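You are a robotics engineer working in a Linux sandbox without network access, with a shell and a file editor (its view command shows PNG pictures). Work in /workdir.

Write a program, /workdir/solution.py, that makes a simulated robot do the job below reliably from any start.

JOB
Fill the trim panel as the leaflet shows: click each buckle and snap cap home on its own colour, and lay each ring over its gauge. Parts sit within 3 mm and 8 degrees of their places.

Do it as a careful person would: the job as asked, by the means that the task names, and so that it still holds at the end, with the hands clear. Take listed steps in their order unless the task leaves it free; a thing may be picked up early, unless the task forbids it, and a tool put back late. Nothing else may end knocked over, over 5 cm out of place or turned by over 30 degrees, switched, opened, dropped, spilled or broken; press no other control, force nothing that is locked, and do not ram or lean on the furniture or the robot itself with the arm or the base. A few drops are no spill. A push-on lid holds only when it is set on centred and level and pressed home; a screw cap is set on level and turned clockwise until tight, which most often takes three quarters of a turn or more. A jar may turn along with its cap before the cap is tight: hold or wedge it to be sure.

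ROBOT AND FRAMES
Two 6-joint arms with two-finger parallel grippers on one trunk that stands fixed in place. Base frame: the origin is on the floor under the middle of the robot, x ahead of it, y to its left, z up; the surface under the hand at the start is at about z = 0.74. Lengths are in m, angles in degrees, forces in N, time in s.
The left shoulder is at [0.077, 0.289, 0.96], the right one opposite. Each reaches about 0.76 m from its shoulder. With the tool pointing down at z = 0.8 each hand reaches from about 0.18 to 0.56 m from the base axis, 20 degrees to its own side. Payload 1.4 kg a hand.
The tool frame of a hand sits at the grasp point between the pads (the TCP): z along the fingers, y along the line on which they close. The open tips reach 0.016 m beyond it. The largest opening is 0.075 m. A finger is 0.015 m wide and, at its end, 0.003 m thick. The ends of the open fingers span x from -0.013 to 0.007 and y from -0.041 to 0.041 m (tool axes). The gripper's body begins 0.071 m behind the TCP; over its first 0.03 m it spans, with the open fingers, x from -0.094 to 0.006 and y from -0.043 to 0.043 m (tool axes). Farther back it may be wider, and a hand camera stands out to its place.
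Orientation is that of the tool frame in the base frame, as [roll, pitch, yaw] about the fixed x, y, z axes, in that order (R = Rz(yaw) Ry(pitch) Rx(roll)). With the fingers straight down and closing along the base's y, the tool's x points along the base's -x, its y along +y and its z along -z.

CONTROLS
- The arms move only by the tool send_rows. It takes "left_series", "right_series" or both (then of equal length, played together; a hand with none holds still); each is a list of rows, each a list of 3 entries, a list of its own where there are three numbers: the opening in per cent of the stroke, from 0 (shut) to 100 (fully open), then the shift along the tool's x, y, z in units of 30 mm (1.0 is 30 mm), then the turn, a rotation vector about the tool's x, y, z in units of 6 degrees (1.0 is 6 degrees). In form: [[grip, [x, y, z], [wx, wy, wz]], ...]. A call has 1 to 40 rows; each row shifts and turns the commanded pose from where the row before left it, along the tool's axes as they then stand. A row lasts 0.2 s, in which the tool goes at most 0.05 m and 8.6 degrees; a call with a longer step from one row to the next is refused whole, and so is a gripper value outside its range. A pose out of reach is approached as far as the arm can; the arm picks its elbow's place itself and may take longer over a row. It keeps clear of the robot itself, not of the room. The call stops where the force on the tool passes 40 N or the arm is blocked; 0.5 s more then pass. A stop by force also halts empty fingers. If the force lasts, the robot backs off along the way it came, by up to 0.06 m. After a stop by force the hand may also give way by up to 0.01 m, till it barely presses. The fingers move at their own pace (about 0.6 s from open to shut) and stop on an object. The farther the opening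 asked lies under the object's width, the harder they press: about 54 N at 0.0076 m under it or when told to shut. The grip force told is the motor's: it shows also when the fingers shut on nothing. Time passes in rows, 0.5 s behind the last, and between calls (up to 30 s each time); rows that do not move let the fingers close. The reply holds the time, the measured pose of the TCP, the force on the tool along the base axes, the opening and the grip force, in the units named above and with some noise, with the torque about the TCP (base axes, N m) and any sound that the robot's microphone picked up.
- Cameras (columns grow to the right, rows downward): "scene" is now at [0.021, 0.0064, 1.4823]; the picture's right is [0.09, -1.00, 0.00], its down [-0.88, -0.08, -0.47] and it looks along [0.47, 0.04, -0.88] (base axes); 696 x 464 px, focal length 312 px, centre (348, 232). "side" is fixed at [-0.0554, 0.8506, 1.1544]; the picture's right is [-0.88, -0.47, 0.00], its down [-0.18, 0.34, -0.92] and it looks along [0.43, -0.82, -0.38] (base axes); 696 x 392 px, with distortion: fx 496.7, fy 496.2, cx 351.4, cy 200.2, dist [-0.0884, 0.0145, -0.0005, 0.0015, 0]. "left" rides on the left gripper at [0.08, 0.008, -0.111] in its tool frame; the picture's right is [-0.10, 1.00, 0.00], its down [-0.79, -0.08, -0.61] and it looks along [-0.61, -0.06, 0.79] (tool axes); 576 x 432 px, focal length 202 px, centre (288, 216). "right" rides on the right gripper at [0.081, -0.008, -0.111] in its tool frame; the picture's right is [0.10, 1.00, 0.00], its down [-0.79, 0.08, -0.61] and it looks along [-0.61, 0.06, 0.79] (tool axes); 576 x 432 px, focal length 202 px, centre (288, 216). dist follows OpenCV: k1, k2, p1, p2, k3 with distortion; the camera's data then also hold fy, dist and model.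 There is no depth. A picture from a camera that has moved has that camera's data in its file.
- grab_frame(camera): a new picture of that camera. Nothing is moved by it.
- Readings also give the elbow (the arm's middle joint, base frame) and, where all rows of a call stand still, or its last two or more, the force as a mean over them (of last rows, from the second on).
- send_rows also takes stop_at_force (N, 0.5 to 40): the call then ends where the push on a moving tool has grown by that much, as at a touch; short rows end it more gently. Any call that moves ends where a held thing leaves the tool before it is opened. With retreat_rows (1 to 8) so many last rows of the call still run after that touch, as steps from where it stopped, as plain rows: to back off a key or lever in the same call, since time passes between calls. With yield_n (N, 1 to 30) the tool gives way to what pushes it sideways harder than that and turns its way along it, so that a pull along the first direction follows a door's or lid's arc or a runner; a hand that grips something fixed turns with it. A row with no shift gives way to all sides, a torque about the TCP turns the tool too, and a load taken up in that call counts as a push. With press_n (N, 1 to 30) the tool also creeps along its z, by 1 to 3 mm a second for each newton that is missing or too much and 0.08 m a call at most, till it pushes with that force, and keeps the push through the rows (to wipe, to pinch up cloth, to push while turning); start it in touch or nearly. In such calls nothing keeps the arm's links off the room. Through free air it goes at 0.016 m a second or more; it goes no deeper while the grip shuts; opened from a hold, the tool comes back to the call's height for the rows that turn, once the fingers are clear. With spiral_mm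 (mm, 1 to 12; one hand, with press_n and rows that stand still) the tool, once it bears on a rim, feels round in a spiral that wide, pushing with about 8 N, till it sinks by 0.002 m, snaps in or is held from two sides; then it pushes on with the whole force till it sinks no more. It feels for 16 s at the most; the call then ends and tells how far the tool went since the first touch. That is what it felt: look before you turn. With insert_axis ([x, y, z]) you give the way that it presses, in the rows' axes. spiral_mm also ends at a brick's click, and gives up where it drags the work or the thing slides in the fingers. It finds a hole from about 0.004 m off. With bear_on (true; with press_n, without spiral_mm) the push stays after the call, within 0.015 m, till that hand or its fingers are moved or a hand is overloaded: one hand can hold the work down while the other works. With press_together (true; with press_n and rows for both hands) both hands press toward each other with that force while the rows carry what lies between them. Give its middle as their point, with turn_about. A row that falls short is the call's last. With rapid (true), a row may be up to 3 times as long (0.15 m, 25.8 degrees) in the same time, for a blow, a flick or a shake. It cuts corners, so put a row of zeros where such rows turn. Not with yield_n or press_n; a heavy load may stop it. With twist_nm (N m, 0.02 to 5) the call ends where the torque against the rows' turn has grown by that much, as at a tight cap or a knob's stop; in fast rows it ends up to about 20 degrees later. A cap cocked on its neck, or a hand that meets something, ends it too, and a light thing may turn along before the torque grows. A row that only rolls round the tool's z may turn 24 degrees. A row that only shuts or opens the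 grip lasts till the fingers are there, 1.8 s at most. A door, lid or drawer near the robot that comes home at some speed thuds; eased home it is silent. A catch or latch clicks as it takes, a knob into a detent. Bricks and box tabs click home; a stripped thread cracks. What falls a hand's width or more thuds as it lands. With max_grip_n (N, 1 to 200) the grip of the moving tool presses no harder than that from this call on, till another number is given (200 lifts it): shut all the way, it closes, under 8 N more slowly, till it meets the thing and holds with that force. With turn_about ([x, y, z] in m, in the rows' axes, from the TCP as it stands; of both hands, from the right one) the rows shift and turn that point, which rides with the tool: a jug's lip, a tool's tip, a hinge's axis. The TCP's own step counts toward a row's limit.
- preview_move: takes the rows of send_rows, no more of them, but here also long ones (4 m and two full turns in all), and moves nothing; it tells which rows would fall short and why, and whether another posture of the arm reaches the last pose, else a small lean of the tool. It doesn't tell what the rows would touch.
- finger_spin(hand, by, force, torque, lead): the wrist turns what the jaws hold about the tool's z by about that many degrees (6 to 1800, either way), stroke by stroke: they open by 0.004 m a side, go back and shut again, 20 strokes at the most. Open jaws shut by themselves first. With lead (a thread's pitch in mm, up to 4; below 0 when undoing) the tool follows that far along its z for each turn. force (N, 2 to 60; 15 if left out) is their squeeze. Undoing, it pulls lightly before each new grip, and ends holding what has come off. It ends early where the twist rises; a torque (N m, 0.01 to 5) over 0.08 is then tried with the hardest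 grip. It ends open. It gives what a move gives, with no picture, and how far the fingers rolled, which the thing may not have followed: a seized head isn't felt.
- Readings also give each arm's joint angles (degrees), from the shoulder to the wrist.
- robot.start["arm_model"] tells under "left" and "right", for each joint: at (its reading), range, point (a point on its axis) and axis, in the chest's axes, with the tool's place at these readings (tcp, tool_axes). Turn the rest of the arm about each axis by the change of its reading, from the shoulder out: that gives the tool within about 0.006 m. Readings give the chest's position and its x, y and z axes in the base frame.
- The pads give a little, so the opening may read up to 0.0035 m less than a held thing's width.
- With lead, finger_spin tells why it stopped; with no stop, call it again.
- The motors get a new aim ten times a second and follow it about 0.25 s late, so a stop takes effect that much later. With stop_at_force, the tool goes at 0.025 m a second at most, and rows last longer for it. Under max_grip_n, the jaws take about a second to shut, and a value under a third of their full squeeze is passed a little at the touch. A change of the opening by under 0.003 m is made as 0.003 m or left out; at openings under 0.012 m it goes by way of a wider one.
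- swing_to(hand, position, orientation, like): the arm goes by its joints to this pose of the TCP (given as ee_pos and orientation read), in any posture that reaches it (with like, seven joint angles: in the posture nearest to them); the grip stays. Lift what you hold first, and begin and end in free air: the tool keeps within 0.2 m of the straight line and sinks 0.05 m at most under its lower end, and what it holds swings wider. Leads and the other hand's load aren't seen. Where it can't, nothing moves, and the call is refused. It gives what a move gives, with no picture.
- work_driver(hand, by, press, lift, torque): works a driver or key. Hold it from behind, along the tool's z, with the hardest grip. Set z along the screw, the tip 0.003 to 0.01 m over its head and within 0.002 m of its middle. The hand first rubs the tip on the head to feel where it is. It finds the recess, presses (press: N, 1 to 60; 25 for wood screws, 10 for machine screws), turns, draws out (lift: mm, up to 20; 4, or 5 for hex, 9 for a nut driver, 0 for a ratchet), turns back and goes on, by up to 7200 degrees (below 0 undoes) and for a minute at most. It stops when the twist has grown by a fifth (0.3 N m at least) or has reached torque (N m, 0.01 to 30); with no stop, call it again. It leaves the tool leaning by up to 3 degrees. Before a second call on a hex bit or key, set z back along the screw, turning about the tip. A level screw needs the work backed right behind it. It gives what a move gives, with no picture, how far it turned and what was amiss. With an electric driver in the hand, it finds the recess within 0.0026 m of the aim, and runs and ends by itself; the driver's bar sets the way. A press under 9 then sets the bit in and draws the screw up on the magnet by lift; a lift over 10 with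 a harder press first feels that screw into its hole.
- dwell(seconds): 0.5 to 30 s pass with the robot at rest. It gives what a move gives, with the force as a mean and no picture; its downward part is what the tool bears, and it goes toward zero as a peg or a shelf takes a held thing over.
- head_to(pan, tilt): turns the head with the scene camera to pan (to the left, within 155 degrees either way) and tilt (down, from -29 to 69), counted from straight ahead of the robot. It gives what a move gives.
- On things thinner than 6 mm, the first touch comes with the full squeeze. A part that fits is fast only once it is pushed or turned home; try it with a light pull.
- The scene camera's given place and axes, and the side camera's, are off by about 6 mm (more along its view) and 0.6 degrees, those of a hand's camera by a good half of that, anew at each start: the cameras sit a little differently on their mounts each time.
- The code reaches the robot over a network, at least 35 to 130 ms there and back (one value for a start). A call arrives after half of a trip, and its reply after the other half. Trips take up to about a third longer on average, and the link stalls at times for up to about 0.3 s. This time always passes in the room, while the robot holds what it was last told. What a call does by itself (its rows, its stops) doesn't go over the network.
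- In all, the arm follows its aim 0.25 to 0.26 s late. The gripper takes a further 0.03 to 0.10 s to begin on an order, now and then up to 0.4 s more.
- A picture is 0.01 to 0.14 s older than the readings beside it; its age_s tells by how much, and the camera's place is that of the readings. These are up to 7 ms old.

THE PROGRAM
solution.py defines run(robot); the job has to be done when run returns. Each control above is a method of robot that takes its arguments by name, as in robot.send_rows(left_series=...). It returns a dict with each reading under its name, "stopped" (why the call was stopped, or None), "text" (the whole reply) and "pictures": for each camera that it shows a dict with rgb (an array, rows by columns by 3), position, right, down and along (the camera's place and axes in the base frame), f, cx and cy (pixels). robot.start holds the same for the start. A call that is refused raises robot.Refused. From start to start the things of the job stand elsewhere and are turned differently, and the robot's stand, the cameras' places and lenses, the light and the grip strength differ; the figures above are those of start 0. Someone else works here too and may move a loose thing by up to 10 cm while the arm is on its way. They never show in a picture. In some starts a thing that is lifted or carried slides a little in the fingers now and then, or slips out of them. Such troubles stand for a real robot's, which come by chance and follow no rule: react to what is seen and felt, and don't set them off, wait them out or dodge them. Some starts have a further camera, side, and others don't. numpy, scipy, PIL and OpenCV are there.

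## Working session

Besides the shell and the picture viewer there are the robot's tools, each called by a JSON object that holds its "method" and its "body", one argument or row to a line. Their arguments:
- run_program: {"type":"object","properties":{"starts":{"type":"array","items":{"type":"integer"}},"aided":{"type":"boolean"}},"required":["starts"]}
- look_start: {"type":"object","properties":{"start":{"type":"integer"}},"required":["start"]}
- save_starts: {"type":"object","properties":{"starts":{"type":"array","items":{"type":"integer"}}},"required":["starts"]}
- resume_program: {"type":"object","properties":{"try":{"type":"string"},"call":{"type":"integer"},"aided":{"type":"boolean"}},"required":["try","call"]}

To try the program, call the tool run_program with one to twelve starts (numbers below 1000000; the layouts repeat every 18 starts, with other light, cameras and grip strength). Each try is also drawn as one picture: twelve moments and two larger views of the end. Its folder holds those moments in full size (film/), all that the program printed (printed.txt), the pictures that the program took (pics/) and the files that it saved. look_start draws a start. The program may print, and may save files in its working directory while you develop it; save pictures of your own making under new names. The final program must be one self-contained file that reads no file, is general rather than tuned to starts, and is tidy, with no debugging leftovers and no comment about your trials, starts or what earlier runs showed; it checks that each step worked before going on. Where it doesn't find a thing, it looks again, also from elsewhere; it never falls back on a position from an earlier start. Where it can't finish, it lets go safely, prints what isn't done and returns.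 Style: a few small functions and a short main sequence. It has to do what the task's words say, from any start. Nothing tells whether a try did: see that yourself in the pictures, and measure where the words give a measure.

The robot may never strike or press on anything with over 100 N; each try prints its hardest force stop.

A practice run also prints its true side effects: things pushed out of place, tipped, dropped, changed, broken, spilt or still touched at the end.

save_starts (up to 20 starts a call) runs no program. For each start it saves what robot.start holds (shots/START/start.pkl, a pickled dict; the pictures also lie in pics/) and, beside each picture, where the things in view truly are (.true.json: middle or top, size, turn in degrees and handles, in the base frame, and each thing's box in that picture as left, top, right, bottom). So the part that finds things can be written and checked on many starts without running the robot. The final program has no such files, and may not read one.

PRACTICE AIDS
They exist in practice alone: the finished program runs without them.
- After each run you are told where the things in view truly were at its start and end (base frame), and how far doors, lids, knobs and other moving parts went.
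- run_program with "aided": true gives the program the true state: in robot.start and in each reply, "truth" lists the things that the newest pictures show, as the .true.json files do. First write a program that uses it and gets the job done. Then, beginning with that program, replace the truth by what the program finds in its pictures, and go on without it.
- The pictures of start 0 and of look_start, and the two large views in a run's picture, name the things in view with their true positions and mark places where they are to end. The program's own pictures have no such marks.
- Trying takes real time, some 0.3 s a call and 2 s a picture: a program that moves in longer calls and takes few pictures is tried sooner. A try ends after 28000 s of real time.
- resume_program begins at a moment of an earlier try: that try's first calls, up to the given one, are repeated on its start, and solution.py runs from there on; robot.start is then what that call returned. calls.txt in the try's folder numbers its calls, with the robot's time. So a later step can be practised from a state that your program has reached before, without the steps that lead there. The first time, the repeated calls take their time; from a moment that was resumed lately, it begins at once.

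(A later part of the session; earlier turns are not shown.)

```bash
cd /workdir && sed -n 1,420p solution.py
```

```text
"""Fills the trim panel: first the buckles, then the snap caps, then the rings.

The head camera finds the panel and the parts. The hand cameras, laid on an edge model of the panel, tell where the
soft arms truly are. Lengths are in mm and angles in degrees; poses are 4 x 4 matrices in the panel's frame.
"""
from collections import namedtuple
from contextlib import suppress

import cv2
import numpy as np
from numpy.linalg import LinAlgError, inv, norm, solve
from scipy.linalg import block_diag

# ---------------------------------------------------------------- geometry

def shift(x=0.0, y=0.0, z=0.0):
    T = np.eye(4)
    T[:3, 3] = x, y, z
    return T


def spin(x=0.0, y=0.0, z=0.0):
    """Turn given as a rotation vector."""
    T = np.eye(4)
    T[:3, :3] = cv2.Rodrigues(np.radians([x, y, z], dtype=float))[0]
    return T


def twist(v):
    return shift(*v[:3]) @ spin(*v[3:])


def untwist(T):
    R = T[:3, :3]
    axis = np.array([R[2, 1] - R[1, 2], R[0, 2] - R[2, 0], R[1, 0] - R[0, 1]]) / 2
    angle = np.degrees(np.arctan2(norm(axis), (np.trace(R) - 1) / 2))
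    return np.r_[T[:3, 3], axis * angle / max(norm(axis), 1e-12)]


def apply(T, points):
    return np.asarray(points) @ T[:3, :3].T + T[:3, 3]


def between(A, B, share):
    """The pose at this share of the straight way from A to B."""
    return A @ twist(share * untwist(inv(A) @ B))


def derivative(function, x, step=1e-3):
    """How the pose function(x) twists, in its own axes, with each entry of x."""
    back = inv(function(x))
    return np.array([untwist(back @ function(x + step * e)) / step for e in np.eye(len(x))]).T


def heading(T):
    return np.degrees(np.arctan2(T[1, 0], T[0, 0]))


def level(T, z):
    """The pose laid flat at the height z."""
    return shift(*T[:2, 3], z) @ spin(z=heading(T))


def facing(yaw=0.0, tilt=0.0):
    """Tool axes with the fingers down, turned by yaw and leaning forward by tilt."""
    return spin(z=yaw) @ spin(y=180 - tilt)


# ---------------------------------------------------------------- arms

UPPER_ARM, FOREARM, WRIST, PALM, ASIDE = 264.0, 252.24, 74.0, 166.3, 44.0
ARM_BASE = {"left": (60, 300, 960), "right": (60, -300, 960)}


def forward(q):
    """Pose of the TCP, seen from the arm's base, at the joint angles q."""
    T = spin(z=q[0]) @ shift(x=20) @ spin(y=q[1]) @ shift(z=UPPER_ARM) @ spin(y=q[2]) @ shift(z=FOREARM)
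    return T @ spin(y=q[3]) @ shift(z=WRIST) @ spin(x=q[4]) @ spin(z=q[5]) @ shift(ASIDE, 0, PALM)


def backward(T):
    """Joint angles for one or many poses of the TCP; the elbow's is negative where the pose is too far."""
    X, Y, Z = np.moveaxis(T[..., :3, :], (-2, -1), (0, 1))
    x, y, z = (row[3] - ASIDE * row[0] - PALM * row[2] for row in (X, Y, Z))
    yaw = np.arctan2(y, x)
    ahead, across = X * np.cos(yaw) + Y * np.sin(yaw), Y * np.cos(yaw) - X * np.sin(yaw)
    pitch = np.arctan2(ahead[2], Z[2]) % (2 * np.pi)
    out, up = np.hypot(x, y) - 20 - WRIST * np.sin(pitch), z - WRIST * np.cos(pitch)
    c = (out ** 2 + up ** 2 - UPPER_ARM ** 2 - FOREARM ** 2) / (2 * UPPER_ARM * FOREARM)
    elbow = np.arccos(np.clip(c, -1, 1)) - np.arccosh(np.maximum(c, 1))
    shoulder = np.arctan2(out, up) - np.arctan2(FOREARM * np.sin(elbow), UPPER_ARM + FOREARM * np.cos(elbow))
    side, roll = -np.arcsin(np.clip(across[2], -1, 1)), np.arctan2(across[0], across[1])
    return np.degrees([yaw, shoulder, elbow, pitch - shoulder - elbow, side, roll])


def read_pose(reply, side):
    roll, pitch, yaw = reply[side + "_orientation"]
    place = 1000 * np.array(reply[side + "_ee_pos"]) - ARM_BASE[side]
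    return shift(*place) @ spin(z=yaw) @ spin(y=pitch) @ spin(x=roll)


def rows_along(poses, grip):
    """Rows of send_rows that lead through the poses, none of them too long."""
    rows = []
    for A, B in zip(poses, poses[1:]):
        way = untwist(inv(A) @ B)
        count = int(max(norm(way[:3]) / 48, norm(way[3:]) / 8.3)) + 1
        for i in range(count):
            step = untwist(inv(between(A, B, i / count)) @ between(A, B, (i + 1) / count))
            rows.append([grip, (step[:3] / 30).tolist(), (step[3:] / 6).tolist()])
    return rows


# ---------------------------------------------------------------- what things look like

PAINT = {name: np.array(rgb, np.float32) for name, rgb in dict(
    table=(100, 127, 108), panel=(180, 170, 152), tray=(130, 124, 122), strip=(100, 98, 100), orange=(200, 115, 70),
    blue=(52, 70, 130), red=(160, 48, 48), white=(200, 198, 185), green=(52, 118, 64), black=(55, 53, 52),
    yellow=(190, 160, 50), gold=(185, 155, 75), silver=(195, 192, 185), dark=(0, 0, 0)).items()}
SHADES = dict(table=(0.55, 0.75, 1), panel=(0.8, 1), tray=(0.85, 1.1), orange=(1,), white=(0.9, 1.15), black=(0.5, 1.1),
              **dict.fromkeys(("blue", "red", "green", "yellow"), (0.4, 0.7, 1, 1.3)))
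SHEEN = dict(blue=55, red=65, green=45, yellow=50, black=35)
LOOKS = [(name, PAINT[name] * shade) for name, shades in SHADES.items() for shade in shades]
LOOKS += [(name, PAINT[name] + sheen) for name, sheen in SHEEN.items()]
TABLE_Z, RAIL_Z, GAUGE_Z = -8.0, 6.5, 6.6
SOCKETS = {c: (-81.5, 66.0 * (2.5 - i)) for i, c in enumerate("blue red white green black yellow".split())}
STUDS = {c: (18.4, 66.1 * (2.5 - i)) for i, c in enumerate("yellow green red black blue white".split())}
GAUGES = {s: (77.5, 80.1 * (2 - i)) for i, s in enumerate("round D square triangle oval".split())}


def arc(radius, start=0, end=360, x=0.0, y=0.0):
    angles = np.radians(np.linspace(start, end, 37))
    return np.c_[x + radius * np.cos(angles), y + radius * np.sin(angles)]


def box(x0, x1, y0, y1):
    return np.array([(x0, y0), (x1, y0), (x1, y1), (x0, y1), (x0, y0)], float)


def rounded(corners, radius):
    """Closed anticlockwise line at this distance round the corners."""
    cloud = np.concatenate([arc(radius) + corner for corner in corners]).astype(np.float32)
    hull = cv2.convexHull(cloud)[:, 0].astype(float)
    return np.vstack([hull, hull[:1]])


def trace(line, spacing):
    """Evenly spaced points of a line, and its direction at each."""
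    line = np.asarray(line, float)
    steps = np.diff(line, axis=0)
    run = np.r_[0, np.cumsum(norm(steps, axis=1))]
    count = max(1, round(run[-1] / spacing))
    at = (np.arange(count) + 0.5) * run[-1] / count
    i = np.searchsorted(run, at) - 1
    along = steps[i] / norm(steps[i], axis=1, keepdims=True)
    return line[i] + along * (at - run[i])[:, None], along


def edges(line, spacing, profile, inside, outside):
    """Edge points of a body to the left of a flat line. Of the profile's (outward, height) a picture shows the
    outermost. Gives these places, the edge's direction, its outward normal and the colours on both sides."""
    points, along = (np.pad(a, ((0, 0), (0, 1))) for a in trace(line, spacing))
    outward = np.cross(along, (0, 0, 1))
    profile = np.array(profile, float)[np.arange(8) % len(profile)]
    places = points[:, None] + outward[:, None] * profile[:, :1] + profile[:, 1:] * (0, 0, 1)
    return places, along, outward, np.tile([PAINT[inside], PAINT[outside]], (len(points), 1, 1))


def joined(models):
    return tuple(np.concatenate(arrays) for arrays in zip(*models))


GAUGE_LINES = {
    "round": arc(16.8),
    "D": np.vstack([(-10.9, -15.8), arc(15.8, -90, 90, -4.5), (-10.9, 15.8), (-10.9, -15.8)]),
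    "square": box(-13.5, 13.5, -13.5, 13.5),
    "triangle": np.array([(-11.9, -20.7), (24, 0), (-11.9, 20.7), (-11.9, -20.7)]),
    "oval": rounded([(0, -11.8), (0, 11.8)], 6.9)}


def panel_model():
    parts = [edges(box(-117.1, 117.1, -209.5, 209.5), 14, [(0, 0)], "panel", "table"),
             edges(box(2.4, 34.2, -200, 200), 14, [(0, 0.6), (0, 1.9)], "strip", "panel")]
    for colour, (x, y) in SOCKETS.items():
        for side in ([(x + 2, y - 17.8), (x + 30, y - 17.8)], [(x + 30, y + 17.8), (x + 2, y + 17.8)]):
            parts.append(edges(side, 6, [(0, 0.7), (0, 12)], colour, "panel"))
    for colour, (x, y) in STUDS.items():
        parts.append(edges(arc(13.2, x=x, y=y), 7, [(0, 3)], colour, "strip"))
    for shape, place in GAUGES.items():
        parts.append(edges(GAUGE_LINES[shape] + place, 8, [(0, 0), (0, 5.2), (-1.4, GAUGE_Z)], "orange", "panel"))
    return joined(parts)


def mirrored(*lines):
    return [half for line in lines for half in (np.array(line, float), (np.array(line) * (1, -1))[::-1])]


def tongue_model(colour):
    """A buckle's tongue: the prongs point along x from the front of its body."""
    body, bar = [(0, 1), (0, 11.25)], [(0, 3.2), (0, 8.8)]
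    rear, window = [(-25.6, 11), (-25.6, -11)], [[(-8.5, 10), (-8.5, -10)], *mirrored([(-9.5, -13.4), (-20.5, -13.4)])]
    sides = mirrored([(-25.6, -14), (-25.6, -17)], [(-24, -17.8), (-1, -17.8)], [(0, -17), (0, -14.5)], [(0, -8.5), (0, -4)])
    prongs = mirrored([(5, -13.3), (10, -13.3)], [(14.5, -15.5), (22, -13.2)], [(22, -9.9), (8, -9.9)], [(8, -2.2), (19, -2.2)])
    return joined([*(edges(line, 2.5, body, colour, "table") for line in sides),
                   *(edges(line, 2.5, bar, colour, "table") for line in [rear, [(21.9, -1), (21.9, 1)], *prongs]),
                   *(edges(line, 3, bar[1:], colour, "dark") for line in (rear, [(-21.9, -10), (-21.9, 10)])),
                   *(edges(line, 3.5, body[1:], colour, "dark") for line in window)])


def cap_model(colour, ground):
    return edges(arc(9.75), 2.2, [(0, 0.4), (0, 8.7), (-1.2, 9.9)], colour, ground)


RING_PAINTS = dict(round="silver", D="gold", square="black", triangle="silver", oval="gold")
RING_LINES = {
    "round": arc(20.95),
    "D": rounded([(-9.95, -15.3), (-9.95, 15.3), *(arc(15.3, -90, 90) * (1.12, 1) - (6.9, 0))], 5.35),
    "square": rounded(box(-10.4, 10.4, -10.4, 10.4), 7.0),
    "triangle": rounded([(-9.55, -16.5), (19.1, 0), (-9.55, 16.5)], 6.4),
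    "oval": rounded([(0, -12), (0, 12)], 10.9)}


def ring_model(shape, at_gauge=False):
    """Of a shiny wire only the crown shows, as its lower part mirrors what it lies on. Round a gauge, a black wire's
    inner side is lost in shade."""
    paint, line = RING_PAINTS[shape], RING_LINES[shape]
    crown = [(1.15, 3.85), (1.35, 3.95), (1.55, 4.2), (1.63, 4.65), (1.5, 5.15), (1.2, 5.65), (0.7, 6), (0.1, 6.15)]
    profile = arc(2.7, -80, 80, y=3.15)[1::5] if paint == "black" else crown
    sides = [line] if at_gauge and paint == "black" else [line, line[::-1]]
    return joined([edges(side, 3.2, profile, paint, "tray") for side in sides])


PANEL = panel_model()
TIP = (5, 0, 16.3)
FINGER = np.array([(5.69, 21.27, -45.01), (5.55, 7.44, -11.67), (5.39, 2.82, 14.96),
                   (4.86, 0.4, 16.48), (-7.53, -0.18, 13.75), (-44.65, 1.66, -29.18)])


def finger_lines(width):
    return [(FINGER + (0, width / 2, 0)) * (1, side, 1) for side in (-1, 1)]


def finger_model(width):
    parts = []
    for side, line in zip((-1, 1), finger_lines(width)):
        for piece, outward in ((line[:3], side), (line[3:], -side)):
            points, along = trace(piece, 4)
            parts.append((points[:, None], along, np.tile((0.0, outward, 0), (len(points), 1)),
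                          np.tile([PAINT["dark"], PAINT["tray"]], (len(points), 1, 1))))
    return joined(parts)


def depth_in_panel(x, y):
    """How far inside the outline of the panel and its two tabs a point lies."""
    return np.maximum(np.minimum(117 - abs(x), 210 - abs(y)), np.minimum(12 - abs(x), 233 - abs(y)))


Grasp = namedtuple("Grasp", "tool width awkward")


class Part:
    """A loose part. Its frame lies at its underside; pose is where it was last seen, goal where it belongs.
    It is alike after a turn by period, may rest at the levels and is gripped with the fingertips at the height tip.
    grips are the turns of the fingers, each with their shift forward and how awkward that is. It is lined up at entry
    from its goal; there it may lean by so many degrees, and the hand by steep. clarity is how much of its outline shows
    against the table; ajar tells that it was left at its place but not home; mirages are where it was sought in vain."""
    levels, holes, wire, hook, tip, lean, steep = (TABLE_Z, 0.0), [], 0, 5, 4, 7, 34

    def __init__(self, name, paint, model, goal):
        self.name, self.paint, self.model, self.held_model, self.goal = name, paint, model, model, goal
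        self.pose, self.done, self.ajar, self.mirages, self.misses = None, False, False, [], 0
        self.clarity = dict(green=0.75, black=0.85).get(paint, 1.0)
        self.radius = norm(self.outline, axis=1).max() + self.wire / 2
        self.hull = np.vstack([np.insert(self.outline * 1.1, 2, z, axis=1) for z in (0, self.height)])
        self.alike = np.array([spin(z=turn) for turn in range(0, 360, self.period)])
        self.grasps = [self.grasp(*grip, tilt) for grip in self.grips for tilt in range(-8, 51, 2)]

    def grasp(self, turn, forward, awkward, tilt):
        across, T = self.outline @ spin(z=turn)[:2, 1], facing(0, tilt) @ shift(z=-10.5)
        middle = shift(forward, (across.max() + across.min()) / 2, self.tip - apply(T, TIP)[2])
        return Grasp(spin(z=turn) @ middle @ T, np.ptp(across) + self.wire, awkward + ((tilt - 6) / 26) ** 2)


class Tongue(Part):
    period, height, grips, holes = 360, 12, [(0, -17, 0), (180, 15, 1)], [box(-13.5, -10, -12.5, 12.5)]
    entry, steep = shift(-31, 0, 0.5) @ spin(y=-2.2), 21
    outline = np.vstack(mirrored([(-28, -17.8), (0, -17.8), (0, -13.5), (12.5, -15), (24, -12.5), (24, -9.5), (0, -9.5),
                                  (0, -2.5), (21, -2.5)]))

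    def __init__(self, colour):
        super().__init__(colour + " buckle", colour, tongue_model(colour), shift(*SOCKETS[colour], 0))


class Cap(Part):
    period, height, hook, entry, grips, outline = 15, 10, 14, shift(z=4), [(0, 0, 0), (0, -2, 3)], arc(9.75)

    def __init__(self, colour):
        super().__init__(colour + " cap", colour, cap_model(colour, "table"), shift(*STUDS[colour], 3))
        self.held_model = cap_model("dark", "panel")


class Ring(Part):
    """perches are the ways in which it can be caught with one side on top of its gauge."""
    levels, tip, height, wire, entry, lean = (RAIL_Z, TABLE_Z, 0.0), -1.5, 5, 5, shift(z=2.5), 14

    def __init__(self, shape):
        self.outline, self.period = RING_LINES[shape], dict(round=15, square=90, triangle=120, oval=180, D=360)[shape]
        self.grips = dict(round=[(0, 0, 0)], square=[(0, 0, 0), (0, -8, 2)], oval=[(0, 0, 0), (90, 0, 0)],
                          triangle=[(0, -9.5, 2), (30, 0, 0), (-30, 0, 0)],
                          D=[(0, -7.5, 0), (12, -6.3, 1), (-12, -6.3, 1), (24, -4, 2), (-24, -4, 2), (180, 7.5, 0)])[shape]
        super().__init__(shape + " ring", RING_PAINTS[shape], ring_model(shape), shift(*GAUGES[shape], 0))
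        self.laid_model, turns = ring_model(shape, True), [spin(z=turn) for turn in range(0, 360, 45)]
        self.perches = [T @ shift(off, 0, 3.1) @ spin(y=np.degrees(6.2 / np.ptp(self.outline @ T[:2, 0]))) @ inv(T)
                        for T in turns for off in (3, 6, 10, 14)]
        rim = GAUGE_LINES[shape].astype(np.float32)
        self.gauge_top = [(x, y, GAUGE_Z) for x in range(-24, 25) for y in range(-24, 25)
                          if 2.5 < cv2.pointPolygonTest(rim, (x, y), True) < 7]


# ---------------------------------------------------------------- seeing

def sample(image, uv, quality=cv2.INTER_CUBIC):
    return cv2.remap(image, uv.astype(np.float32), None, quality, borderMode=cv2.BORDER_REPLICATE)


def camera_pose(picture):
    u, _, v = np.linalg.svd(np.array([picture["right"], picture["down"], picture["along"]]).T)
    T = shift(*1000 * np.array(picture["position"]))
    T[:3, :3] = u @ v
    return T


class View:
    """A picture, balanced on the table's green, with its camera's pose and the pixels that don't count."""

    def __init__(self, picture, pose):
        image = picture["rgb"].astype(np.float32)
        r, g, b = np.moveaxis(image, -1, 0)
        table = (g > 1.1 * r) & (g > 1.04 * b) & (g > 70) & (b > 0.9 * r)
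        self.gain = PAINT["table"] / (np.median(image[table], axis=0) if table.mean() > 0.01 else 1.3 * PAINT["table"])
        self.image = image * self.gain
        self.f, self.centre, self.pose = picture["f"], np.array([picture["cx"], picture["cy"]]) - 0.5, pose
        self.hidden = np.pad(np.zeros(np.subtract(g.shape, 8), np.uint8), 4, constant_values=1)

    def pixels(self, points):
        return self.f * points[..., :2] / np.maximum(points[..., 2:], 5) + self.centre

    def hide(self, points, margin=2):
        """Leave out what lies behind these points of the camera's frame."""
        hull = cv2.convexHull(np.round(self.pixels(points.reshape(-1, 3))).astype(np.int32))
        cv2.fillConvexPoly(self.hidden, hull, 1)
        cv2.polylines(self.hidden, [hull], True, 1, 2 * margin)

    def shows(self, uv):
        return sample(self.hidden, uv, cv2.INTER_NEAREST) == 0


def silhouette(view, model, T):
    """For a model at T before the camera: its edge points, their pixels, and the outward normals in the picture."""
    places, along, outward, _ = model
    seen = apply(T, places)
    across = np.cross(seen[:, 0], along @ T[:3, :3].T)
    across *= np.where((across * (outward @ T[:3, :3].T)).sum(1) > 0, 1, -1)[:, None]
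    points = places[np.arange(len(seen)), np.einsum("nkj,nj->nk", seen, across).argmax(1)]
    return points, view.pixels(apply(T, points)), across[:, :2] / norm(across[:, :2], axis=1, keepdims=True)


def contrast(view, model):
    """For each edge, the mix of colours that rises from its outside to its inside. Shade on the table is left out."""
    inside, outside = np.minimum(model[3], 255 * view.gain).transpose(1, 0, 2)
    green = PAINT["table"] / norm(PAINT["table"])
    on_table = (model[3][:, 1] == PAINT["table"]).all(1, keepdims=True)
    step = inside - outside - on_table * np.outer((inside - outside) @ green, green)
    size = norm(step, axis=1, keepdims=True) + 1
    return step / size * np.clip(35 / size, 1, 2.5)


def rise(change, colour_step):
    """How strongly a change of colour speaks for an edge; a change of another kind than expected counts less."""
    return np.maximum((change * colour_step).sum(-1), 0.3 * norm(change, axis=-1))


def find_edges(view, uv, normal, colour_step, span):
    """How far along its normal each edge shows, within span pixels, and how much to trust it."""
    reach = np.arange(-span - 0.5, span + 0.51, 0.25)
    line = uv[:, None] + normal[:, None] * reach[:, None]
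    colours = sum(sample(view.image, line + k * normal[:, None, ::-1] * (-1, 1)) for k in (-1, 0, 1)) / 3
    slope = rise(cv2.GaussianBlur(colours[:, :-4] - colours[:, 4:], (7, 1), 1.3), colour_step[:, None])
    before, peak, after, reach = slope[:, :-2], slope[:, 1:-1], slope[:, 2:], reach[3:-3]
    worth = np.where((peak >= before) & (peak >= after), peak, 0) * np.exp(-0.5 * (reach / span) ** 2)
    best = np.arange(len(uv)), worth.argmax(1)
    offset = reach[best[1]] + 0.125 * (before - after)[best] / np.minimum((before + after - 2 * peak)[best], -1e-3)
    visible = view.shows(line[:, [0, len(reach) // 2, -1]]).all(1)
    return offset, np.clip((worth[best] - 3) / 12, 0, 1) * visible, visible


def sharpness(view, model, T):
    """How clearly the edges of a model at T before the camera show, from -0.5 to 1."""
    _, uv, normal = silhouette(view, model, T)
    inside, outside = sample(view.image, np.array([uv - normal, uv + normal]))
    return np.clip(((inside - outside) * contrast(view, model)).sum(1) / 30, -0.5, 1).mean()


def hunt(view, model, T, cov):
    """Rough poses: of many drawn round T, a few different ones whose edges show best."""
    soft, draw = cv2.GaussianBlur(view.image, (0, 0), 1.5), np.random.default_rng(0)
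    points, _, normal = silhouette(view, model, T)
    step, root, best = contrast(view, model), np.linalg.cholesky(cov + 1e-6 * np.eye(6)), np.zeros((1, 6))
    for spread, count in ((1.3, 1500), (0.35, 800), (0.12, 400)):
        drawn = np.vstack([best, best[draw.integers(len(best), size=count)] + spread * draw.normal(size=(count, 6))])
        moves = (drawn @ root.T)[:, None]
        uv = view.pixels(apply(T, points + moves[..., :3] + np.cross(np.radians(moves[..., 3:]), points)))
        change = sample(soft, uv - 1.5 * normal, cv2.INTER_LINEAR) - sample(soft, uv + 1.5 * normal, cv2.INTER_LINEAR)
        score = ((np.minimum(rise(change, step), 15) + np.clip((change * step).sum(-1), -5, 5)) * view.shows(uv)).sum(1)
        score, chosen = score - 2 * (drawn ** 2).sum(1), []
        for _ in range(4):
            chosen.append(score.argmax())
            score[abs(uv - uv[chosen[-1]]).mean((1, 2)) < 2] = -1e6
        best = drawn[chosen]
    return [T @ twist(root @ d) for d in best]
```

{"method": "run_program", "body": {
  "starts": [2028,2029,2030,2031,2032,2033,2034,2035,2036,2037,2038,2039]
}}

```text
start 2028: the program ran to its end; ended at 1199 s after 785 calls; force stops 0; side effects: none; picture: runs/056_start2028/film.png
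truly, at the start (base frame, m): round ring middle [0.408, -0.298, 0.757], turned -92.0 degrees; d-shaped ring middle [0.329, -0.207, 0.757], turned -92.0 degrees; square ring middle [0.494, -0.213, 0.757], turned -92.0 degrees; triangle ring middle [0.33, -0.295, 0.757], turned -92.0 degrees; oval ring middle [0.411, -0.21, 0.757], turned -92.0 degrees; buckle tongue middle [0.389, 0.395, 0.746], turned -81.0 degrees; buckle tongue middle [0.279, 0.328, 0.746], turned -97.0 degrees; buckle tongue middle [0.475, 0.323, 0.746], turned -98.0 degrees; buckle tongue middle [0.581, 0.348, 0.746], turned -122.0 degrees; buckle tongue middle [0.309, 0.458, 0.746], turned -62.0 degrees; buckle tongue middle [0.397, 0.335, 0.746], turned -93.0 degrees; snap cap middle [0.303, 0.135, 0.745], turned -114.0 degrees; snap cap middle [0.503, 0.506, 0.745], turned 118.0 degrees; snap cap middle [0.406, -0.392, 0.745], turned 173.0 degrees; snap cap middle [0.274, 0.264, 0.745], turned -30.0 degrees; snap cap middle [0.402, 0.289, 0.745], turned 29.0 degrees
truly, at the end (base frame, m): round ring middle [0.522, 0.21, 0.751], turned -32.0 degrees; d-shaped ring middle [0.523, 0.129, 0.751], turned -90.0 degrees; square ring middle [0.523, 0.05, 0.751], turned -89.0 degrees; triangle ring middle [0.526, -0.03, 0.751], turned -90.0 degrees; oval ring middle [0.523, -0.11, 0.751], turned -90.0 degrees; buckle tongue middle [0.362, 0.215, 0.754], turned -90.0 degrees; buckle tongue middle [0.362, 0.149, 0.754], turned -90.0 degrees; buckle tongue middle [0.362, 0.083, 0.754], turned -90.0 degrees; buckle tongue middle [0.362, 0.017, 0.754], turned -90.0 degrees; buckle tongue middle [0.362, -0.049, 0.754], turned -90.0 degrees; buckle tongue middle [0.362, -0.115, 0.754], turned -90.0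 degrees; snap cap middle [0.463, 0.215, 0.756], turned -129.0 degrees; snap cap middle [0.463, 0.149, 0.756], turned 73.0 degrees; snap cap middle [0.463, 0.083, 0.756], turned -126.0 degrees; snap cap middle [0.463, 0.017, 0.756], turned -1.0 degrees; snap cap middle [0.463, -0.049, 0.756], turned -61.0 degrees
All parts are in their places.

start 2029: the program ran to its end; ended at 1721 s after 1157 calls; force stops 0; side effects: none; picture: runs/056_start2029/film.png
truly, at the start (base frame, m): round ring middle [0.641, -0.458, 0.757], turned -91.0 degrees; d-shaped ring middle [0.56, -0.368, 0.757], turned -91.0 degrees; square ring middle [0.725, -0.371, 0.757], turned -91.0 degrees; triangle ring middle [0.562, -0.456, 0.757], turned -91.0 degrees; oval ring middle [0.642, -0.37, 0.757], turned -91.0 degrees; buckle tongue middle [0.546, 0.346, 0.746], turned -101.0 degrees; buckle tongue middle [0.448, 0.246, 0.746], turned -100.0 degrees; buckle tongue middle [0.724, 0.191, 0.746], turned -100.0 degrees; buckle tongue middle [0.627, 0.361, 0.746], turned -85.0 degrees; buckle tongue middle [0.431, 0.352, 0.746], turned -87.0 degrees; buckle tongue middle [0.612, 0.234, 0.746], turned -100.0 degrees; snap cap middle [0.455, -0.344, 0.745], turned 48.0 degrees; snap cap middle [0.397, -0.103, 0.745], turned 92.0 degrees; snap cap middle [0.758, -0.124, 0.745], turned -60.0 degrees; snap cap middle [0.545, -0.29, 0.745], turned 156.0 degrees; snap cap middle [0.435, -0.24, 0.745], turned 73.0 degrees
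truly, at the end (base frame, m): round ring middle [0.673, 0.11, 0.751], turned -15.0 degrees; d-shaped ring middle [0.673, 0.03, 0.751], turned -90.0 degrees; square ring middle [0.672, -0.05, 0.751], turned -89.0 degrees; triangle ring middle [0.676, -0.13, 0.751], turned -90.0 degrees; oval ring middle [0.673, -0.21, 0.751], turned -90.0 degrees; buckle tongue middle [0.512, 0.115, 0.754], turned -90.0 degrees; buckle tongue middle [0.512, 0.049, 0.754], turned -90.0 degrees; buckle tongue middle [0.512, -0.017, 0.754], turned -90.0 degrees; buckle tongue middle [0.512, -0.083, 0.754], turned -90.0 degrees; buckle tongue middle [0.512, -0.149, 0.754], turned -90.0 degrees; buckle tongue middle [0.512, -0.215, 0.754], turned -90.0 degrees; snap cap middle [0.613, 0.115, 0.756], turned 109.0 degrees; snap cap middle [0.613, 0.049, 0.756], turned 108.0 degrees; snap cap middle [0.613, -0.017, 0.756], turned -37.0 degrees; snap cap middle [0.613, -0.083, 0.756], turned 113.0 degrees; snap cap middle [0.613, -0.149, 0.756], turned 58.0 degrees
All parts are in their places.

start 2030: the program ran to its end; ended at 1352 s after 873 calls; force stops 0; side effects: none; picture: runs/056_start2030/film.png
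truly, at the start (base frame, m): round ring middle [0.46, -0.358, 0.757], turned -72.0 degrees; d-shaped ring middle [0.354, -0.3, 0.757], turned -72.0 degrees; square ring middle [0.511, -0.248, 0.757], turned -72.0 degrees; triangle ring middle [0.386, -0.382, 0.757], turned -72.0 degrees; oval ring middle [0.432, -0.274, 0.757], turned -72.0 degrees; buckle tongue middle [0.457, 0.448, 0.746], turned -88.0 degrees; buckle tongue middle [0.355, 0.341, 0.746], turned -121.0 degrees; buckle tongue middle [0.615, 0.321, 0.746], turned -79.0 degrees; buckle tongue middle [0.441, 0.391, 0.746], turned -85.0 degrees; buckle tongue middle [0.335, 0.45, 0.746], turned -65.0 degrees; buckle tongue middle [0.435, 0.313, 0.746], turned -78.0 degrees; snap cap middle [0.338, 0.073, 0.745], turned -88.0 degrees; snap cap middle [0.536, 0.322, 0.745], turned 94.0 degrees; snap cap middle [0.327, -0.028, 0.745], turned 3.0 degrees; snap cap middle [0.33, 0.143, 0.745], turned -153.0 degrees; snap cap middle [0.681, 0.078, 0.745], turned 97.0 degrees
truly, at the end (base frame, m): round ring middle [0.572, 0.209, 0.751], turned 4.0 degrees; d-shaped ring middle [0.572, 0.13, 0.751], turned -90.0 degrees; square ring middle [0.572, 0.05, 0.751], turned 0.0 degrees; triangle ring middle [0.57, -0.027, 0.751], turned 30.0 degrees; oval ring middle [0.572, -0.111, 0.751], turned -90.0 degrees; buckle tongue middle [0.412, 0.215, 0.754], turned -90.0 degrees; buckle tongue middle [0.412, 0.149, 0.754], turned -90.0 degrees; buckle tongue middle [0.412, 0.083, 0.754], turned -90.0 degrees; buckle tongue middle [0.412, 0.017, 0.754], turned -90.0 degrees; buckle tongue middle [0.412, -0.049, 0.754], turned -90.0 degrees; buckle tongue middle [0.412, -0.115, 0.754], turned -90.0 degrees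; snap cap middle [0.513, 0.215, 0.756], turned -58.0 degrees; snap cap middle [0.513, 0.149, 0.756], turned 79.0 degrees; snap cap middle [0.513, 0.083, 0.756], turned 18.0 degrees; snap cap middle [0.513, 0.017, 0.756], turned -153.0 degrees; snap cap middle [0.513, -0.049, 0.756], turned 52.0 degrees
All parts are in their places.

start 2031: the program ran to its end; ended at 1714 s after 1156 calls; force stops 0; side effects: none; picture: runs/056_start2031/film.png
truly, at the start (base frame, m): round ring middle [0.644, -0.362, 0.757], turned -58.0 degrees; d-shaped ring middle [0.527, -0.331, 0.757], turned -58.0 degrees; square ring middle [0.668, -0.244, 0.757], turned -58.0 degrees; triangle ring middle [0.577, -0.404, 0.757], turned -58.0 degrees; oval ring middle [0.597, -0.287, 0.757], turned -58.0 degrees; buckle tongue middle [0.548, 0.393, 0.746], turned -90.0 degrees; buckle tongue middle [0.473, 0.342, 0.746], turned -83.0 degrees; buckle tongue middle [0.672, 0.341, 0.746], turned -87.0 degrees; buckle tongue middle [0.719, 0.418, 0.746], turned -116.0 degrees; buckle tongue middle [0.466, 0.463, 0.746], turned -80.0 degrees; buckle tongue middle [0.547, 0.335, 0.746], turned -93.0 degrees; snap cap middle [0.438, -0.131, 0.745], turned 168.0 degrees; snap cap middle [0.442, 0.154, 0.745], turned 53.0 degrees; snap cap middle [0.419, -0.186, 0.745], turned 38.0 degrees; snap cap middle [0.448, 0.217, 0.745], turned -123.0 degrees; snap cap middle [0.752, 0.255, 0.745], turned -110.0 degrees
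truly, at the end (base frame, m): round ring middle [0.673, 0.21, 0.751], turned 3.0 degrees; d-shaped ring middle [0.672, 0.13, 0.751], turned -90.0 degrees; square ring middle [0.673, 0.05, 0.751], turned 1.0 degrees; triangle ring middle [0.669, -0.026, 0.751], turned 30.0 degrees; oval ring middle [0.672, -0.111, 0.751], turned -92.0 degrees; buckle tongue middle [0.512, 0.215, 0.754], turned -90.0 degrees; buckle tongue middle [0.512, 0.149, 0.754], turned -90.0 degrees; buckle tongue middle [0.512, 0.083, 0.754], turned -90.0 degrees; buckle tongue middle [0.512, 0.017, 0.754], turned -90.0 degrees; buckle tongue middle [0.512, -0.049, 0.754], turned -90.0 degrees; buckle tongue middle [0.512, -0.115, 0.754], turned -90.0 degrees; snap cap middle [0.613, 0.215, 0.756], turned -162.0 degrees; snap cap middle [0.613, 0.149, 0.756], turned 54.0 degrees; snap cap middle [0.613, 0.083, 0.756], turned 86.0 degrees; snap cap middle [0.613, 0.017, 0.756], turned -139.0 degrees; snap cap middle [0.613, -0.049, 0.756], turned -154.0 degrees
All parts are in their places.

start 2032: the program ran to its end; ended at 1483 s after 1021 calls; force stops 0; side effects: none; picture: runs/056_start2032/film.png
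truly, at the start (base frame, m): round ring middle [0.572, -0.318, 0.757], turned -92.0 degrees; d-shaped ring middle [0.492, -0.227, 0.757], turned -92.0 degrees; square ring middle [0.658, -0.232, 0.757], turned -92.0 degrees; triangle ring middle [0.493, -0.315, 0.757], turned -92.0 degrees; oval ring middle [0.575, -0.23, 0.757], turned -92.0 degrees; buckle tongue middle [0.513, 0.469, 0.746], turned -96.0 degrees; buckle tongue middle [0.383, 0.381, 0.746], turned -85.0 degrees; buckle tongue middle [0.685, 0.396, 0.746], turned -87.0 degrees; buckle tongue middle [0.613, 0.46, 0.746], turned -115.0 degrees; buckle tongue middle [0.394, 0.499, 0.746], turned -60.0 degrees; buckle tongue middle [0.528, 0.396, 0.746], turned -85.0 degrees; snap cap middle [0.376, -0.011, 0.745], turned -126.0 degrees; snap cap middle [0.364, 0.294, 0.745], turned -102.0 degrees; snap cap middle [0.406, -0.118, 0.745], turned -164.0 degrees; snap cap middle [0.373, 0.099, 0.745], turned -86.0 degrees; snap cap middle [0.39, 0.193, 0.745], turned -25.0 degrees
truly, at the end (base frame, m): round ring middle [0.622, 0.26, 0.751], turned -1.0 degrees; d-shaped ring middle [0.622, 0.18, 0.751], turned -90.0 degrees; square ring middle [0.621, 0.1, 0.751], turned 1.0 degrees; triangle ring middle [0.626, 0.02, 0.751], turned -89.0 degrees; oval ring middle [0.622, -0.06, 0.751], turned -90.0 degrees; buckle tongue middle [0.462, 0.265, 0.754], turned -90.0 degrees; buckle tongue middle [0.462, 0.199, 0.754], turned -90.0 degrees; buckle tongue middle [0.462, 0.133, 0.754], turned -90.0 degrees; buckle tongue middle [0.462, 0.067, 0.754], turned -90.0 degrees; buckle tongue middle [0.462, 0.001, 0.754], turned -90.0 degrees; buckle tongue middle [0.462, -0.065, 0.754], turned -90.0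 degrees; snap cap middle [0.563, 0.265, 0.756], turned -80.0 degrees; snap cap middle [0.563, 0.199, 0.756], turned -117.0 degrees; snap cap middle [0.563, 0.133, 0.756], turned -180.0 degrees; snap cap middle [0.563, 0.067, 0.756], turned -85.0 degrees; snap cap middle [0.563, 0.001, 0.756], turned -40.0 degrees
All parts are in their places.

start 2033: the program ran to its end; ended at 1303 s after 830 calls; force stops 0; side effects: none; picture: runs/056_start2033/film.png
truly, at the start (base frame, m): round ring middle [0.482, -0.375, 0.757], turned -76.0 degrees; d-shaped ring middle [0.381, -0.309, 0.757], turned -76.0 degrees; square ring middle [0.541, -0.27, 0.757], turned -76.0 degrees; triangle ring middle [0.405, -0.394, 0.757], turned -76.0 degrees; oval ring middle [0.461, -0.29, 0.757], turned -76.0 degrees; buckle tongue middle [0.463, 0.416, 0.746], turned -86.0 degrees; buckle tongue middle [0.364, 0.348, 0.746], turned -84.0 degrees; buckle tongue middle [0.544, 0.339, 0.746], turned -88.0 degrees; buckle tongue middle [0.65, 0.353, 0.746], turned -118.0 degrees; buckle tongue middle [0.355, 0.41, 0.746], turned -95.0 degrees; buckle tongue middle [0.445, 0.32, 0.746], turned -100.0 degrees; snap cap middle [0.314, 0.177, 0.745], turned -99.0 degrees; snap cap middle [0.389, 0.495, 0.745], turned 117.0 degrees; snap cap middle [0.303, -0.323, 0.745], turned -66.0 degrees; snap cap middle [0.343, 0.226, 0.745], turned 148.0 degrees; snap cap middle [0.333, 0.109, 0.745], turned 40.0 degrees
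truly, at the end (base frame, m): round ring middle [0.572, 0.209, 0.751], turned -1.0 degrees; d-shaped ring middle [0.572, 0.13, 0.751], turned -90.0 degrees; square ring middle [0.572, 0.05, 0.751], turned -89.0 degrees; triangle ring middle [0.577, -0.03, 0.751], turned -89.0 degrees; oval ring middle [0.572, -0.111, 0.751], turned -90.0 degrees; buckle tongue middle [0.412, 0.215, 0.754], turned -90.0 degrees; buckle tongue middle [0.412, 0.149, 0.754], turned -90.0 degrees; buckle tongue middle [0.412, 0.083, 0.754], turned -90.0 degrees; buckle tongue middle [0.412, 0.017, 0.754], turned -90.0 degrees; buckle tongue middle [0.412, -0.049, 0.754], turned -90.0 degrees; buckle tongue middle [0.412, -0.115, 0.754], turned -90.0 degrees; snap cap middle [0.513, 0.215, 0.756], turned -84.0 degrees; snap cap middle [0.513, 0.149, 0.756], turned 71.0 degrees; snap cap middle [0.513, 0.083, 0.756], turned 33.0 degrees; snap cap middle [0.513, 0.017, 0.756], turned 133.0 degrees; snap cap middle [0.513, -0.049, 0.756], turned 11.0 degrees
All parts are in their places.

start 2034: the program ran to its end; ended at 1327 s after 871 calls; force stops 0; side effects: none; picture: runs/056_start2034/film.png
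truly, at the start (base frame, m): round ring middle [0.421, -0.311, 0.757], turned -83.0 degrees; d-shaped ring middle [0.328, -0.234, 0.757], turned -83.0 degrees; square ring middle [0.492, -0.214, 0.757], turned -83.0 degrees; triangle ring middle [0.343, -0.321, 0.757], turned -83.0 degrees; oval ring middle [0.41, -0.224, 0.757], turned -83.0 degrees; buckle tongue middle [0.41, 0.45, 0.746], turned -113.0 degrees; buckle tongue middle [0.313, 0.313, 0.746], turned -83.0 degrees; buckle tongue middle [0.557, 0.334, 0.746], turned -100.0 degrees; buckle tongue middle [0.479, 0.321, 0.746], turned -66.0 degrees; buckle tongue middle [0.317, 0.404, 0.746], turned -71.0 degrees; buckle tongue middle [0.39, 0.312, 0.746], turned -82.0 degrees; snap cap middle [0.276, 0.076, 0.745], turned -66.0 degrees; snap cap middle [0.281, -0.132, 0.745], turned 90.0 degrees; snap cap middle [0.425, -0.396, 0.745], turned 27.0 degrees; snap cap middle [0.283, 0.128, 0.745], turned 146.0 degrees; snap cap middle [0.314, 0.016, 0.745], turned 164.0 degrees
truly, at the end (base frame, m): round ring middle [0.522, 0.21, 0.751], turned -38.0 degrees; d-shaped ring middle [0.522, 0.13, 0.751], turned -91.0 degrees; square ring middle [0.523, 0.05, 0.751], turned -90.0 degrees; triangle ring middle [0.527, -0.03, 0.751], turned -89.0 degrees; oval ring middle [0.522, -0.11, 0.751], turned -91.0 degrees; buckle tongue middle [0.362, 0.215, 0.754], turned -90.0 degrees; buckle tongue middle [0.362, 0.149, 0.754], turned -90.0 degrees; buckle tongue middle [0.362, 0.083, 0.754], turned -90.0 degrees; buckle tongue middle [0.362, 0.017, 0.754], turned -90.0 degrees; buckle tongue middle [0.362, -0.049, 0.754], turned -90.0 degrees; buckle tongue middle [0.362, -0.115, 0.754], turned -90.0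 degrees; snap cap middle [0.463, 0.215, 0.756], turned -23.0 degrees; snap cap middle [0.463, 0.149, 0.756], turned 134.0 degrees; snap cap middle [0.463, 0.083, 0.756], turned 87.0 degrees; snap cap middle [0.463, 0.017, 0.756], turned 177.0 degrees; snap cap middle [0.463, -0.049, 0.756], turned 152.0 degrees
All parts are in their places.

start 2035: the program ran to its end; ended at 1635 s after 1050 calls; force stops 0; side effects: none; picture: runs/056_start2035/film.png
truly, at the start (base frame, m): round ring middle [0.561, -0.463, 0.757], turned -81.0 degrees; d-shaped ring middle [0.465, -0.389, 0.757], turned -81.0 degrees; square ring middle [0.629, -0.363, 0.757], turned -81.0 degrees; triangle ring middle [0.483, -0.475, 0.757], turned -81.0 degrees; oval ring middle [0.547, -0.376, 0.757], turned -81.0 degrees; buckle tongue middle [0.497, 0.284, 0.746], turned -79.0 degrees; buckle tongue middle [0.41, 0.157, 0.746], turned -104.0 degrees; buckle tongue middle [0.689, 0.185, 0.746], turned -113.0 degrees; buckle tongue middle [0.69, 0.27, 0.746], turned -117.0 degrees; buckle tongue middle [0.405, 0.27, 0.746], turned -57.0 degrees; buckle tongue middle [0.492, 0.161, 0.746], turned -70.0 degrees; snap cap middle [0.37, 0.017, 0.745], turned 36.0 degrees; snap cap middle [0.468, 0.414, 0.745], turned 123.0 degrees; snap cap middle [0.381, -0.548, 0.745], turned -143.0 degrees; snap cap middle [0.334, 0.236, 0.745], turned 174.0 degrees; snap cap middle [0.703, -0.005, 0.745], turned -117.0 degrees
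truly, at the end (base frame, m): round ring middle [0.622, 0.059, 0.751], turned -6.0 degrees; d-shaped ring middle [0.622, -0.02, 0.751], turned -90.0 degrees; square ring middle [0.622, -0.1, 0.751], turned -89.0 degrees; triangle ring middle [0.619, -0.176, 0.751], turned 30.0 degrees; oval ring middle [0.622, -0.261, 0.751], turned -90.0 degrees; buckle tongue middle [0.462, 0.065, 0.754], turned -90.0 degrees; buckle tongue middle [0.462, -0.001, 0.754], turned -90.0 degrees; buckle tongue middle [0.462, -0.067, 0.754], turned -90.0 degrees; buckle tongue middle [0.462, -0.133, 0.754], turned -90.0 degrees; buckle tongue middle [0.462, -0.199, 0.754], turned -90.0 degrees; buckle tongue middle [0.462, -0.265, 0.754], turned -90.0 degrees; snap cap middle [0.563, 0.065, 0.756], turned 47.0 degrees; snap cap middle [0.563, -0.001, 0.756], turned 77.0 degrees; snap cap middle [0.563, -0.067, 0.756], turned -70.0 degrees; snap cap middle [0.563, -0.133, 0.756], turned 99.0 degrees; snap cap middle [0.563, -0.199, 0.756], turned -107.0 degrees
All parts are in their places.

start 2036: the program ran to its end; ended at 1223 s after 821 calls; force stops 0; side effects: none; picture: runs/056_start2036/film.png
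truly, at the start (base frame, m): round ring middle [0.499, -0.438, 0.757], turned -75.0 degrees; d-shaped ring middle [0.397, -0.375, 0.757], turned -75.0 degrees; square ring middle [0.556, -0.331, 0.757], turned -75.0 degrees; triangle ring middle [0.423, -0.458, 0.757], turned -75.0 degrees; oval ring middle [0.476, -0.353, 0.757], turned -75.0 degrees; buckle tongue middle [0.397, 0.302, 0.746], turned -109.0 degrees; buckle tongue middle [0.291, 0.222, 0.746], turned -104.0 degrees; buckle tongue middle [0.567, 0.214, 0.746], turned -85.0 degrees; buckle tongue middle [0.478, 0.258, 0.746], turned -86.0 degrees; buckle tongue middle [0.298, 0.288, 0.746], turned -67.0 degrees; buckle tongue middle [0.385, 0.238, 0.746], turned -96.0 degrees; snap cap middle [0.27, 0.047, 0.745], turned -133.0 degrees; snap cap middle [0.491, 0.192, 0.745], turned -66.0 degrees; snap cap middle [0.276, -0.075, 0.745], turned 84.0 degrees; snap cap middle [0.275, 0.137, 0.745], turned -128.0 degrees; snap cap middle [0.278, -0.19, 0.745], turned -6.0 degrees
truly, at the end (base frame, m): round ring middle [0.522, 0.109, 0.751], turned -15.0 degrees; d-shaped ring middle [0.522, 0.03, 0.751], turned -90.0 degrees; square ring middle [0.522, -0.051, 0.751], turned 2.0 degrees; triangle ring middle [0.526, -0.131, 0.751], turned -90.0 degrees; oval ring middle [0.523, -0.21, 0.751], turned -90.0 degrees; buckle tongue middle [0.362, 0.115, 0.754], turned -90.0 degrees; buckle tongue middle [0.362, 0.049, 0.754], turned -90.0 degrees; buckle tongue middle [0.362, -0.017, 0.754], turned -90.0 degrees; buckle tongue middle [0.362, -0.083, 0.754], turned -90.0 degrees; buckle tongue middle [0.362, -0.149, 0.754], turned -90.0 degrees; buckle tongue middle [0.362, -0.215, 0.754], turned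 -90.0 degrees; snap cap middle [0.463, 0.115, 0.756], turned -103.0 degrees; snap cap middle [0.463, 0.049, 0.756], turned -95.0 degrees; snap cap middle [0.463, -0.017, 0.756], turned 55.0 degrees; snap cap middle [0.463, -0.083, 0.756], turned -173.0 degrees; snap cap middle [0.463, -0.149, 0.756], turned -50.0 degrees
All parts are in their places.

start 2037: the program ran to its end; ended at 1376 s after 957 calls; force stops 0; side effects: none; picture: runs/056_start2037/film.png
truly, at the start (base frame, m): round ring middle [0.499, -0.409, 0.757], turned -92.0 degrees; d-shaped ring middle [0.42, -0.318, 0.757], turned -92.0 degrees; square ring middle [0.585, -0.324, 0.757], turned -92.0 degrees; triangle ring middle [0.421, -0.407, 0.757], turned -92.0 degrees; oval ring middle [0.502, -0.321, 0.757], turned -92.0 degrees; buckle tongue middle [0.442, 0.36, 0.746], turned -52.0 degrees; buckle tongue middle [0.375, 0.29, 0.746], turned -92.0 degrees; buckle tongue middle [0.566, 0.269, 0.746], turned -100.0 degrees; buckle tongue middle [0.556, 0.343, 0.746], turned -94.0 degrees; buckle tongue middle [0.342, 0.408, 0.746], turned -95.0 degrees; buckle tongue middle [0.454, 0.272, 0.746], turned -92.0 degrees; snap cap middle [0.358, -0.262, 0.745], turned 11.0 degrees; snap cap middle [0.328, 0.211, 0.745], turned -46.0 degrees; snap cap middle [0.633, -0.218, 0.745], turned -22.0 degrees; snap cap middle [0.325, 0.029, 0.745], turned -31.0 degrees; snap cap middle [0.311, -0.088, 0.745], turned 24.0 degrees
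truly, at the end (base frame, m): round ring middle [0.571, 0.16, 0.751], turned -17.0 degrees; d-shaped ring middle [0.572, 0.08, 0.751], turned -90.0 degrees; square ring middle [0.572, 0.0, 0.751], turned -90.0 degrees; triangle ring middle [0.577, -0.079, 0.751], turned -89.0 degrees; oval ring middle [0.572, -0.16, 0.751], turned -90.0 degrees; buckle tongue middle [0.412, 0.165, 0.754], turned -90.0 degrees; buckle tongue middle [0.412, 0.099, 0.754], turned -90.0 degrees; buckle tongue middle [0.412, 0.033, 0.754], turned -90.0 degrees; buckle tongue middle [0.412, -0.033, 0.754], turned -90.0 degrees; buckle tongue middle [0.412, -0.099, 0.754], turned -90.0 degrees; buckle tongue middle [0.412, -0.165, 0.754], turned -90.0 degrees; snap cap middle [0.513, 0.165, 0.756], turned 87.0 degrees; snap cap middle [0.513, 0.099, 0.756], turned -46.0 degrees; snap cap middle [0.513, 0.033, 0.756], turned 41.0 degrees; snap cap middle [0.513, -0.033, 0.756], turned -46.0 degrees; snap cap middle [0.513, -0.099, 0.756], turned 10.0 degrees
All parts are in their places.

start 2038: the program ran to its end; ended at 1382 s after 905 calls; force stops 0; side effects: none; picture: runs/056_start2038/film.png
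truly, at the start (base frame, m): round ring middle [0.485, -0.324, 0.757], turned -78.0 degrees; d-shaped ring middle [0.386, -0.254, 0.757], turned -78.0 degrees; square ring middle [0.549, -0.221, 0.757], turned -78.0 degrees; triangle ring middle [0.408, -0.34, 0.757], turned -78.0 degrees; oval ring middle [0.467, -0.238, 0.757], turned -78.0 degrees; buckle tongue middle [0.457, 0.417, 0.746], turned -76.0 degrees; buckle tongue middle [0.358, 0.316, 0.746], turned -91.0 degrees; buckle tongue middle [0.608, 0.351, 0.746], turned -103.0 degrees; buckle tongue middle [0.541, 0.453, 0.746], turned -108.0 degrees; buckle tongue middle [0.359, 0.435, 0.746], turned -72.0 degrees; buckle tongue middle [0.522, 0.336, 0.746], turned -93.0 degrees; snap cap middle [0.328, 0.162, 0.745], turned 150.0 degrees; snap cap middle [0.448, 0.306, 0.745], turned 74.0 degrees; snap cap middle [0.307, -0.166, 0.745], turned 148.0 degrees; snap cap middle [0.337, 0.074, 0.745], turned 158.0 degrees; snap cap middle [0.323, 0.263, 0.745], turned -6.0 degrees
truly, at the end (base frame, m): round ring middle [0.572, 0.21, 0.751], turned -48.0 degrees; d-shaped ring middle [0.572, 0.13, 0.751], turned -91.0 degrees; square ring middle [0.572, 0.05, 0.751], turned 0.0 degrees; triangle ring middle [0.576, -0.03, 0.751], turned -90.0 degrees; oval ring middle [0.572, -0.111, 0.751], turned -89.0 degrees; buckle tongue middle [0.412, 0.215, 0.754], turned -90.0 degrees; buckle tongue middle [0.412, 0.149, 0.754], turned -90.0 degrees; buckle tongue middle [0.412, 0.083, 0.754], turned -90.0 degrees; buckle tongue middle [0.412, 0.017, 0.754], turned -90.0 degrees; buckle tongue middle [0.412, -0.049, 0.754], turned -90.0 degrees; buckle tongue middle [0.412, -0.115, 0.754], turned -90.0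 degrees; snap cap middle [0.513, 0.215, 0.756], turned 165.0 degrees; snap cap middle [0.513, 0.149, 0.756], turned 58.0 degrees; snap cap middle [0.513, 0.083, 0.756], turned 179.0 degrees; snap cap middle [0.513, 0.017, 0.756], turned 172.0 degrees; snap cap middle [0.513, -0.049, 0.756], turned -8.0 degrees
All parts are in their places.

start 2039: the program ran to its end; ended at 1491 s after 973 calls; force stops 0; side effects: none; picture: runs/056_start2039/film.png
truly, at the start (base frame, m): round ring middle [0.574, -0.466, 0.757], turned -84.0 degrees; d-shaped ring middle [0.483, -0.388, 0.757], turned -84.0 degrees; square ring middle [0.647, -0.37, 0.757], turned -84.0 degrees; triangle ring middle [0.496, -0.475, 0.757], turned -84.0 degrees; oval ring middle [0.565, -0.379, 0.757], turned -84.0 degrees; buckle tongue middle [0.488, 0.306, 0.746], turned -83.0 degrees; buckle tongue middle [0.395, 0.234, 0.746], turned -94.0 degrees; buckle tongue middle [0.598, 0.221, 0.746], turned -117.0 degrees; buckle tongue middle [0.562, 0.347, 0.746], turned -83.0 degrees; buckle tongue middle [0.407, 0.366, 0.746], turned -97.0 degrees; buckle tongue middle [0.504, 0.227, 0.746], turned -94.0 degrees; snap cap middle [0.396, -0.176, 0.745], turned -96.0 degrees; snap cap middle [0.422, 0.292, 0.745], turned -53.0 degrees; snap cap middle [0.705, -0.267, 0.745], turned -97.0 degrees; snap cap middle [0.366, 0.111, 0.745], turned 88.0 degrees; snap cap middle [0.365, 0.148, 0.745], turned 178.0 degrees
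truly, at the end (base frame, m): round ring middle [0.623, 0.11, 0.751], turned 6.0 degrees; d-shaped ring middle [0.622, 0.029, 0.751], turned -91.0 degrees; square ring middle [0.622, -0.05, 0.751], turned -91.0 degrees; triangle ring middle [0.626, -0.13, 0.751], turned -90.0 degrees; oval ring middle [0.622, -0.21, 0.751], turned -92.0 degrees; buckle tongue middle [0.462, 0.115, 0.754], turned -90.0 degrees; buckle tongue middle [0.462, 0.049, 0.754], turned -90.0 degrees; buckle tongue middle [0.462, -0.017, 0.754], turned -90.0 degrees; buckle tongue middle [0.462, -0.083, 0.754], turned -90.0 degrees; buckle tongue middle [0.462, -0.149, 0.754], turned -90.0 degrees; buckle tongue middle [0.462, -0.215, 0.754], turned -90.0 degrees; snap cap middle [0.563, 0.115, 0.756], turned -50.0 degrees; snap cap middle [0.563, 0.049, 0.756], turned -83.0 degrees; snap cap middle [0.563, -0.017, 0.756], turned -71.0 degrees; snap cap middle [0.563, -0.083, 0.756], turned 58.0 degrees; snap cap middle [0.563, -0.149, 0.756], turned 133.0 degrees
All parts are in their places.
```

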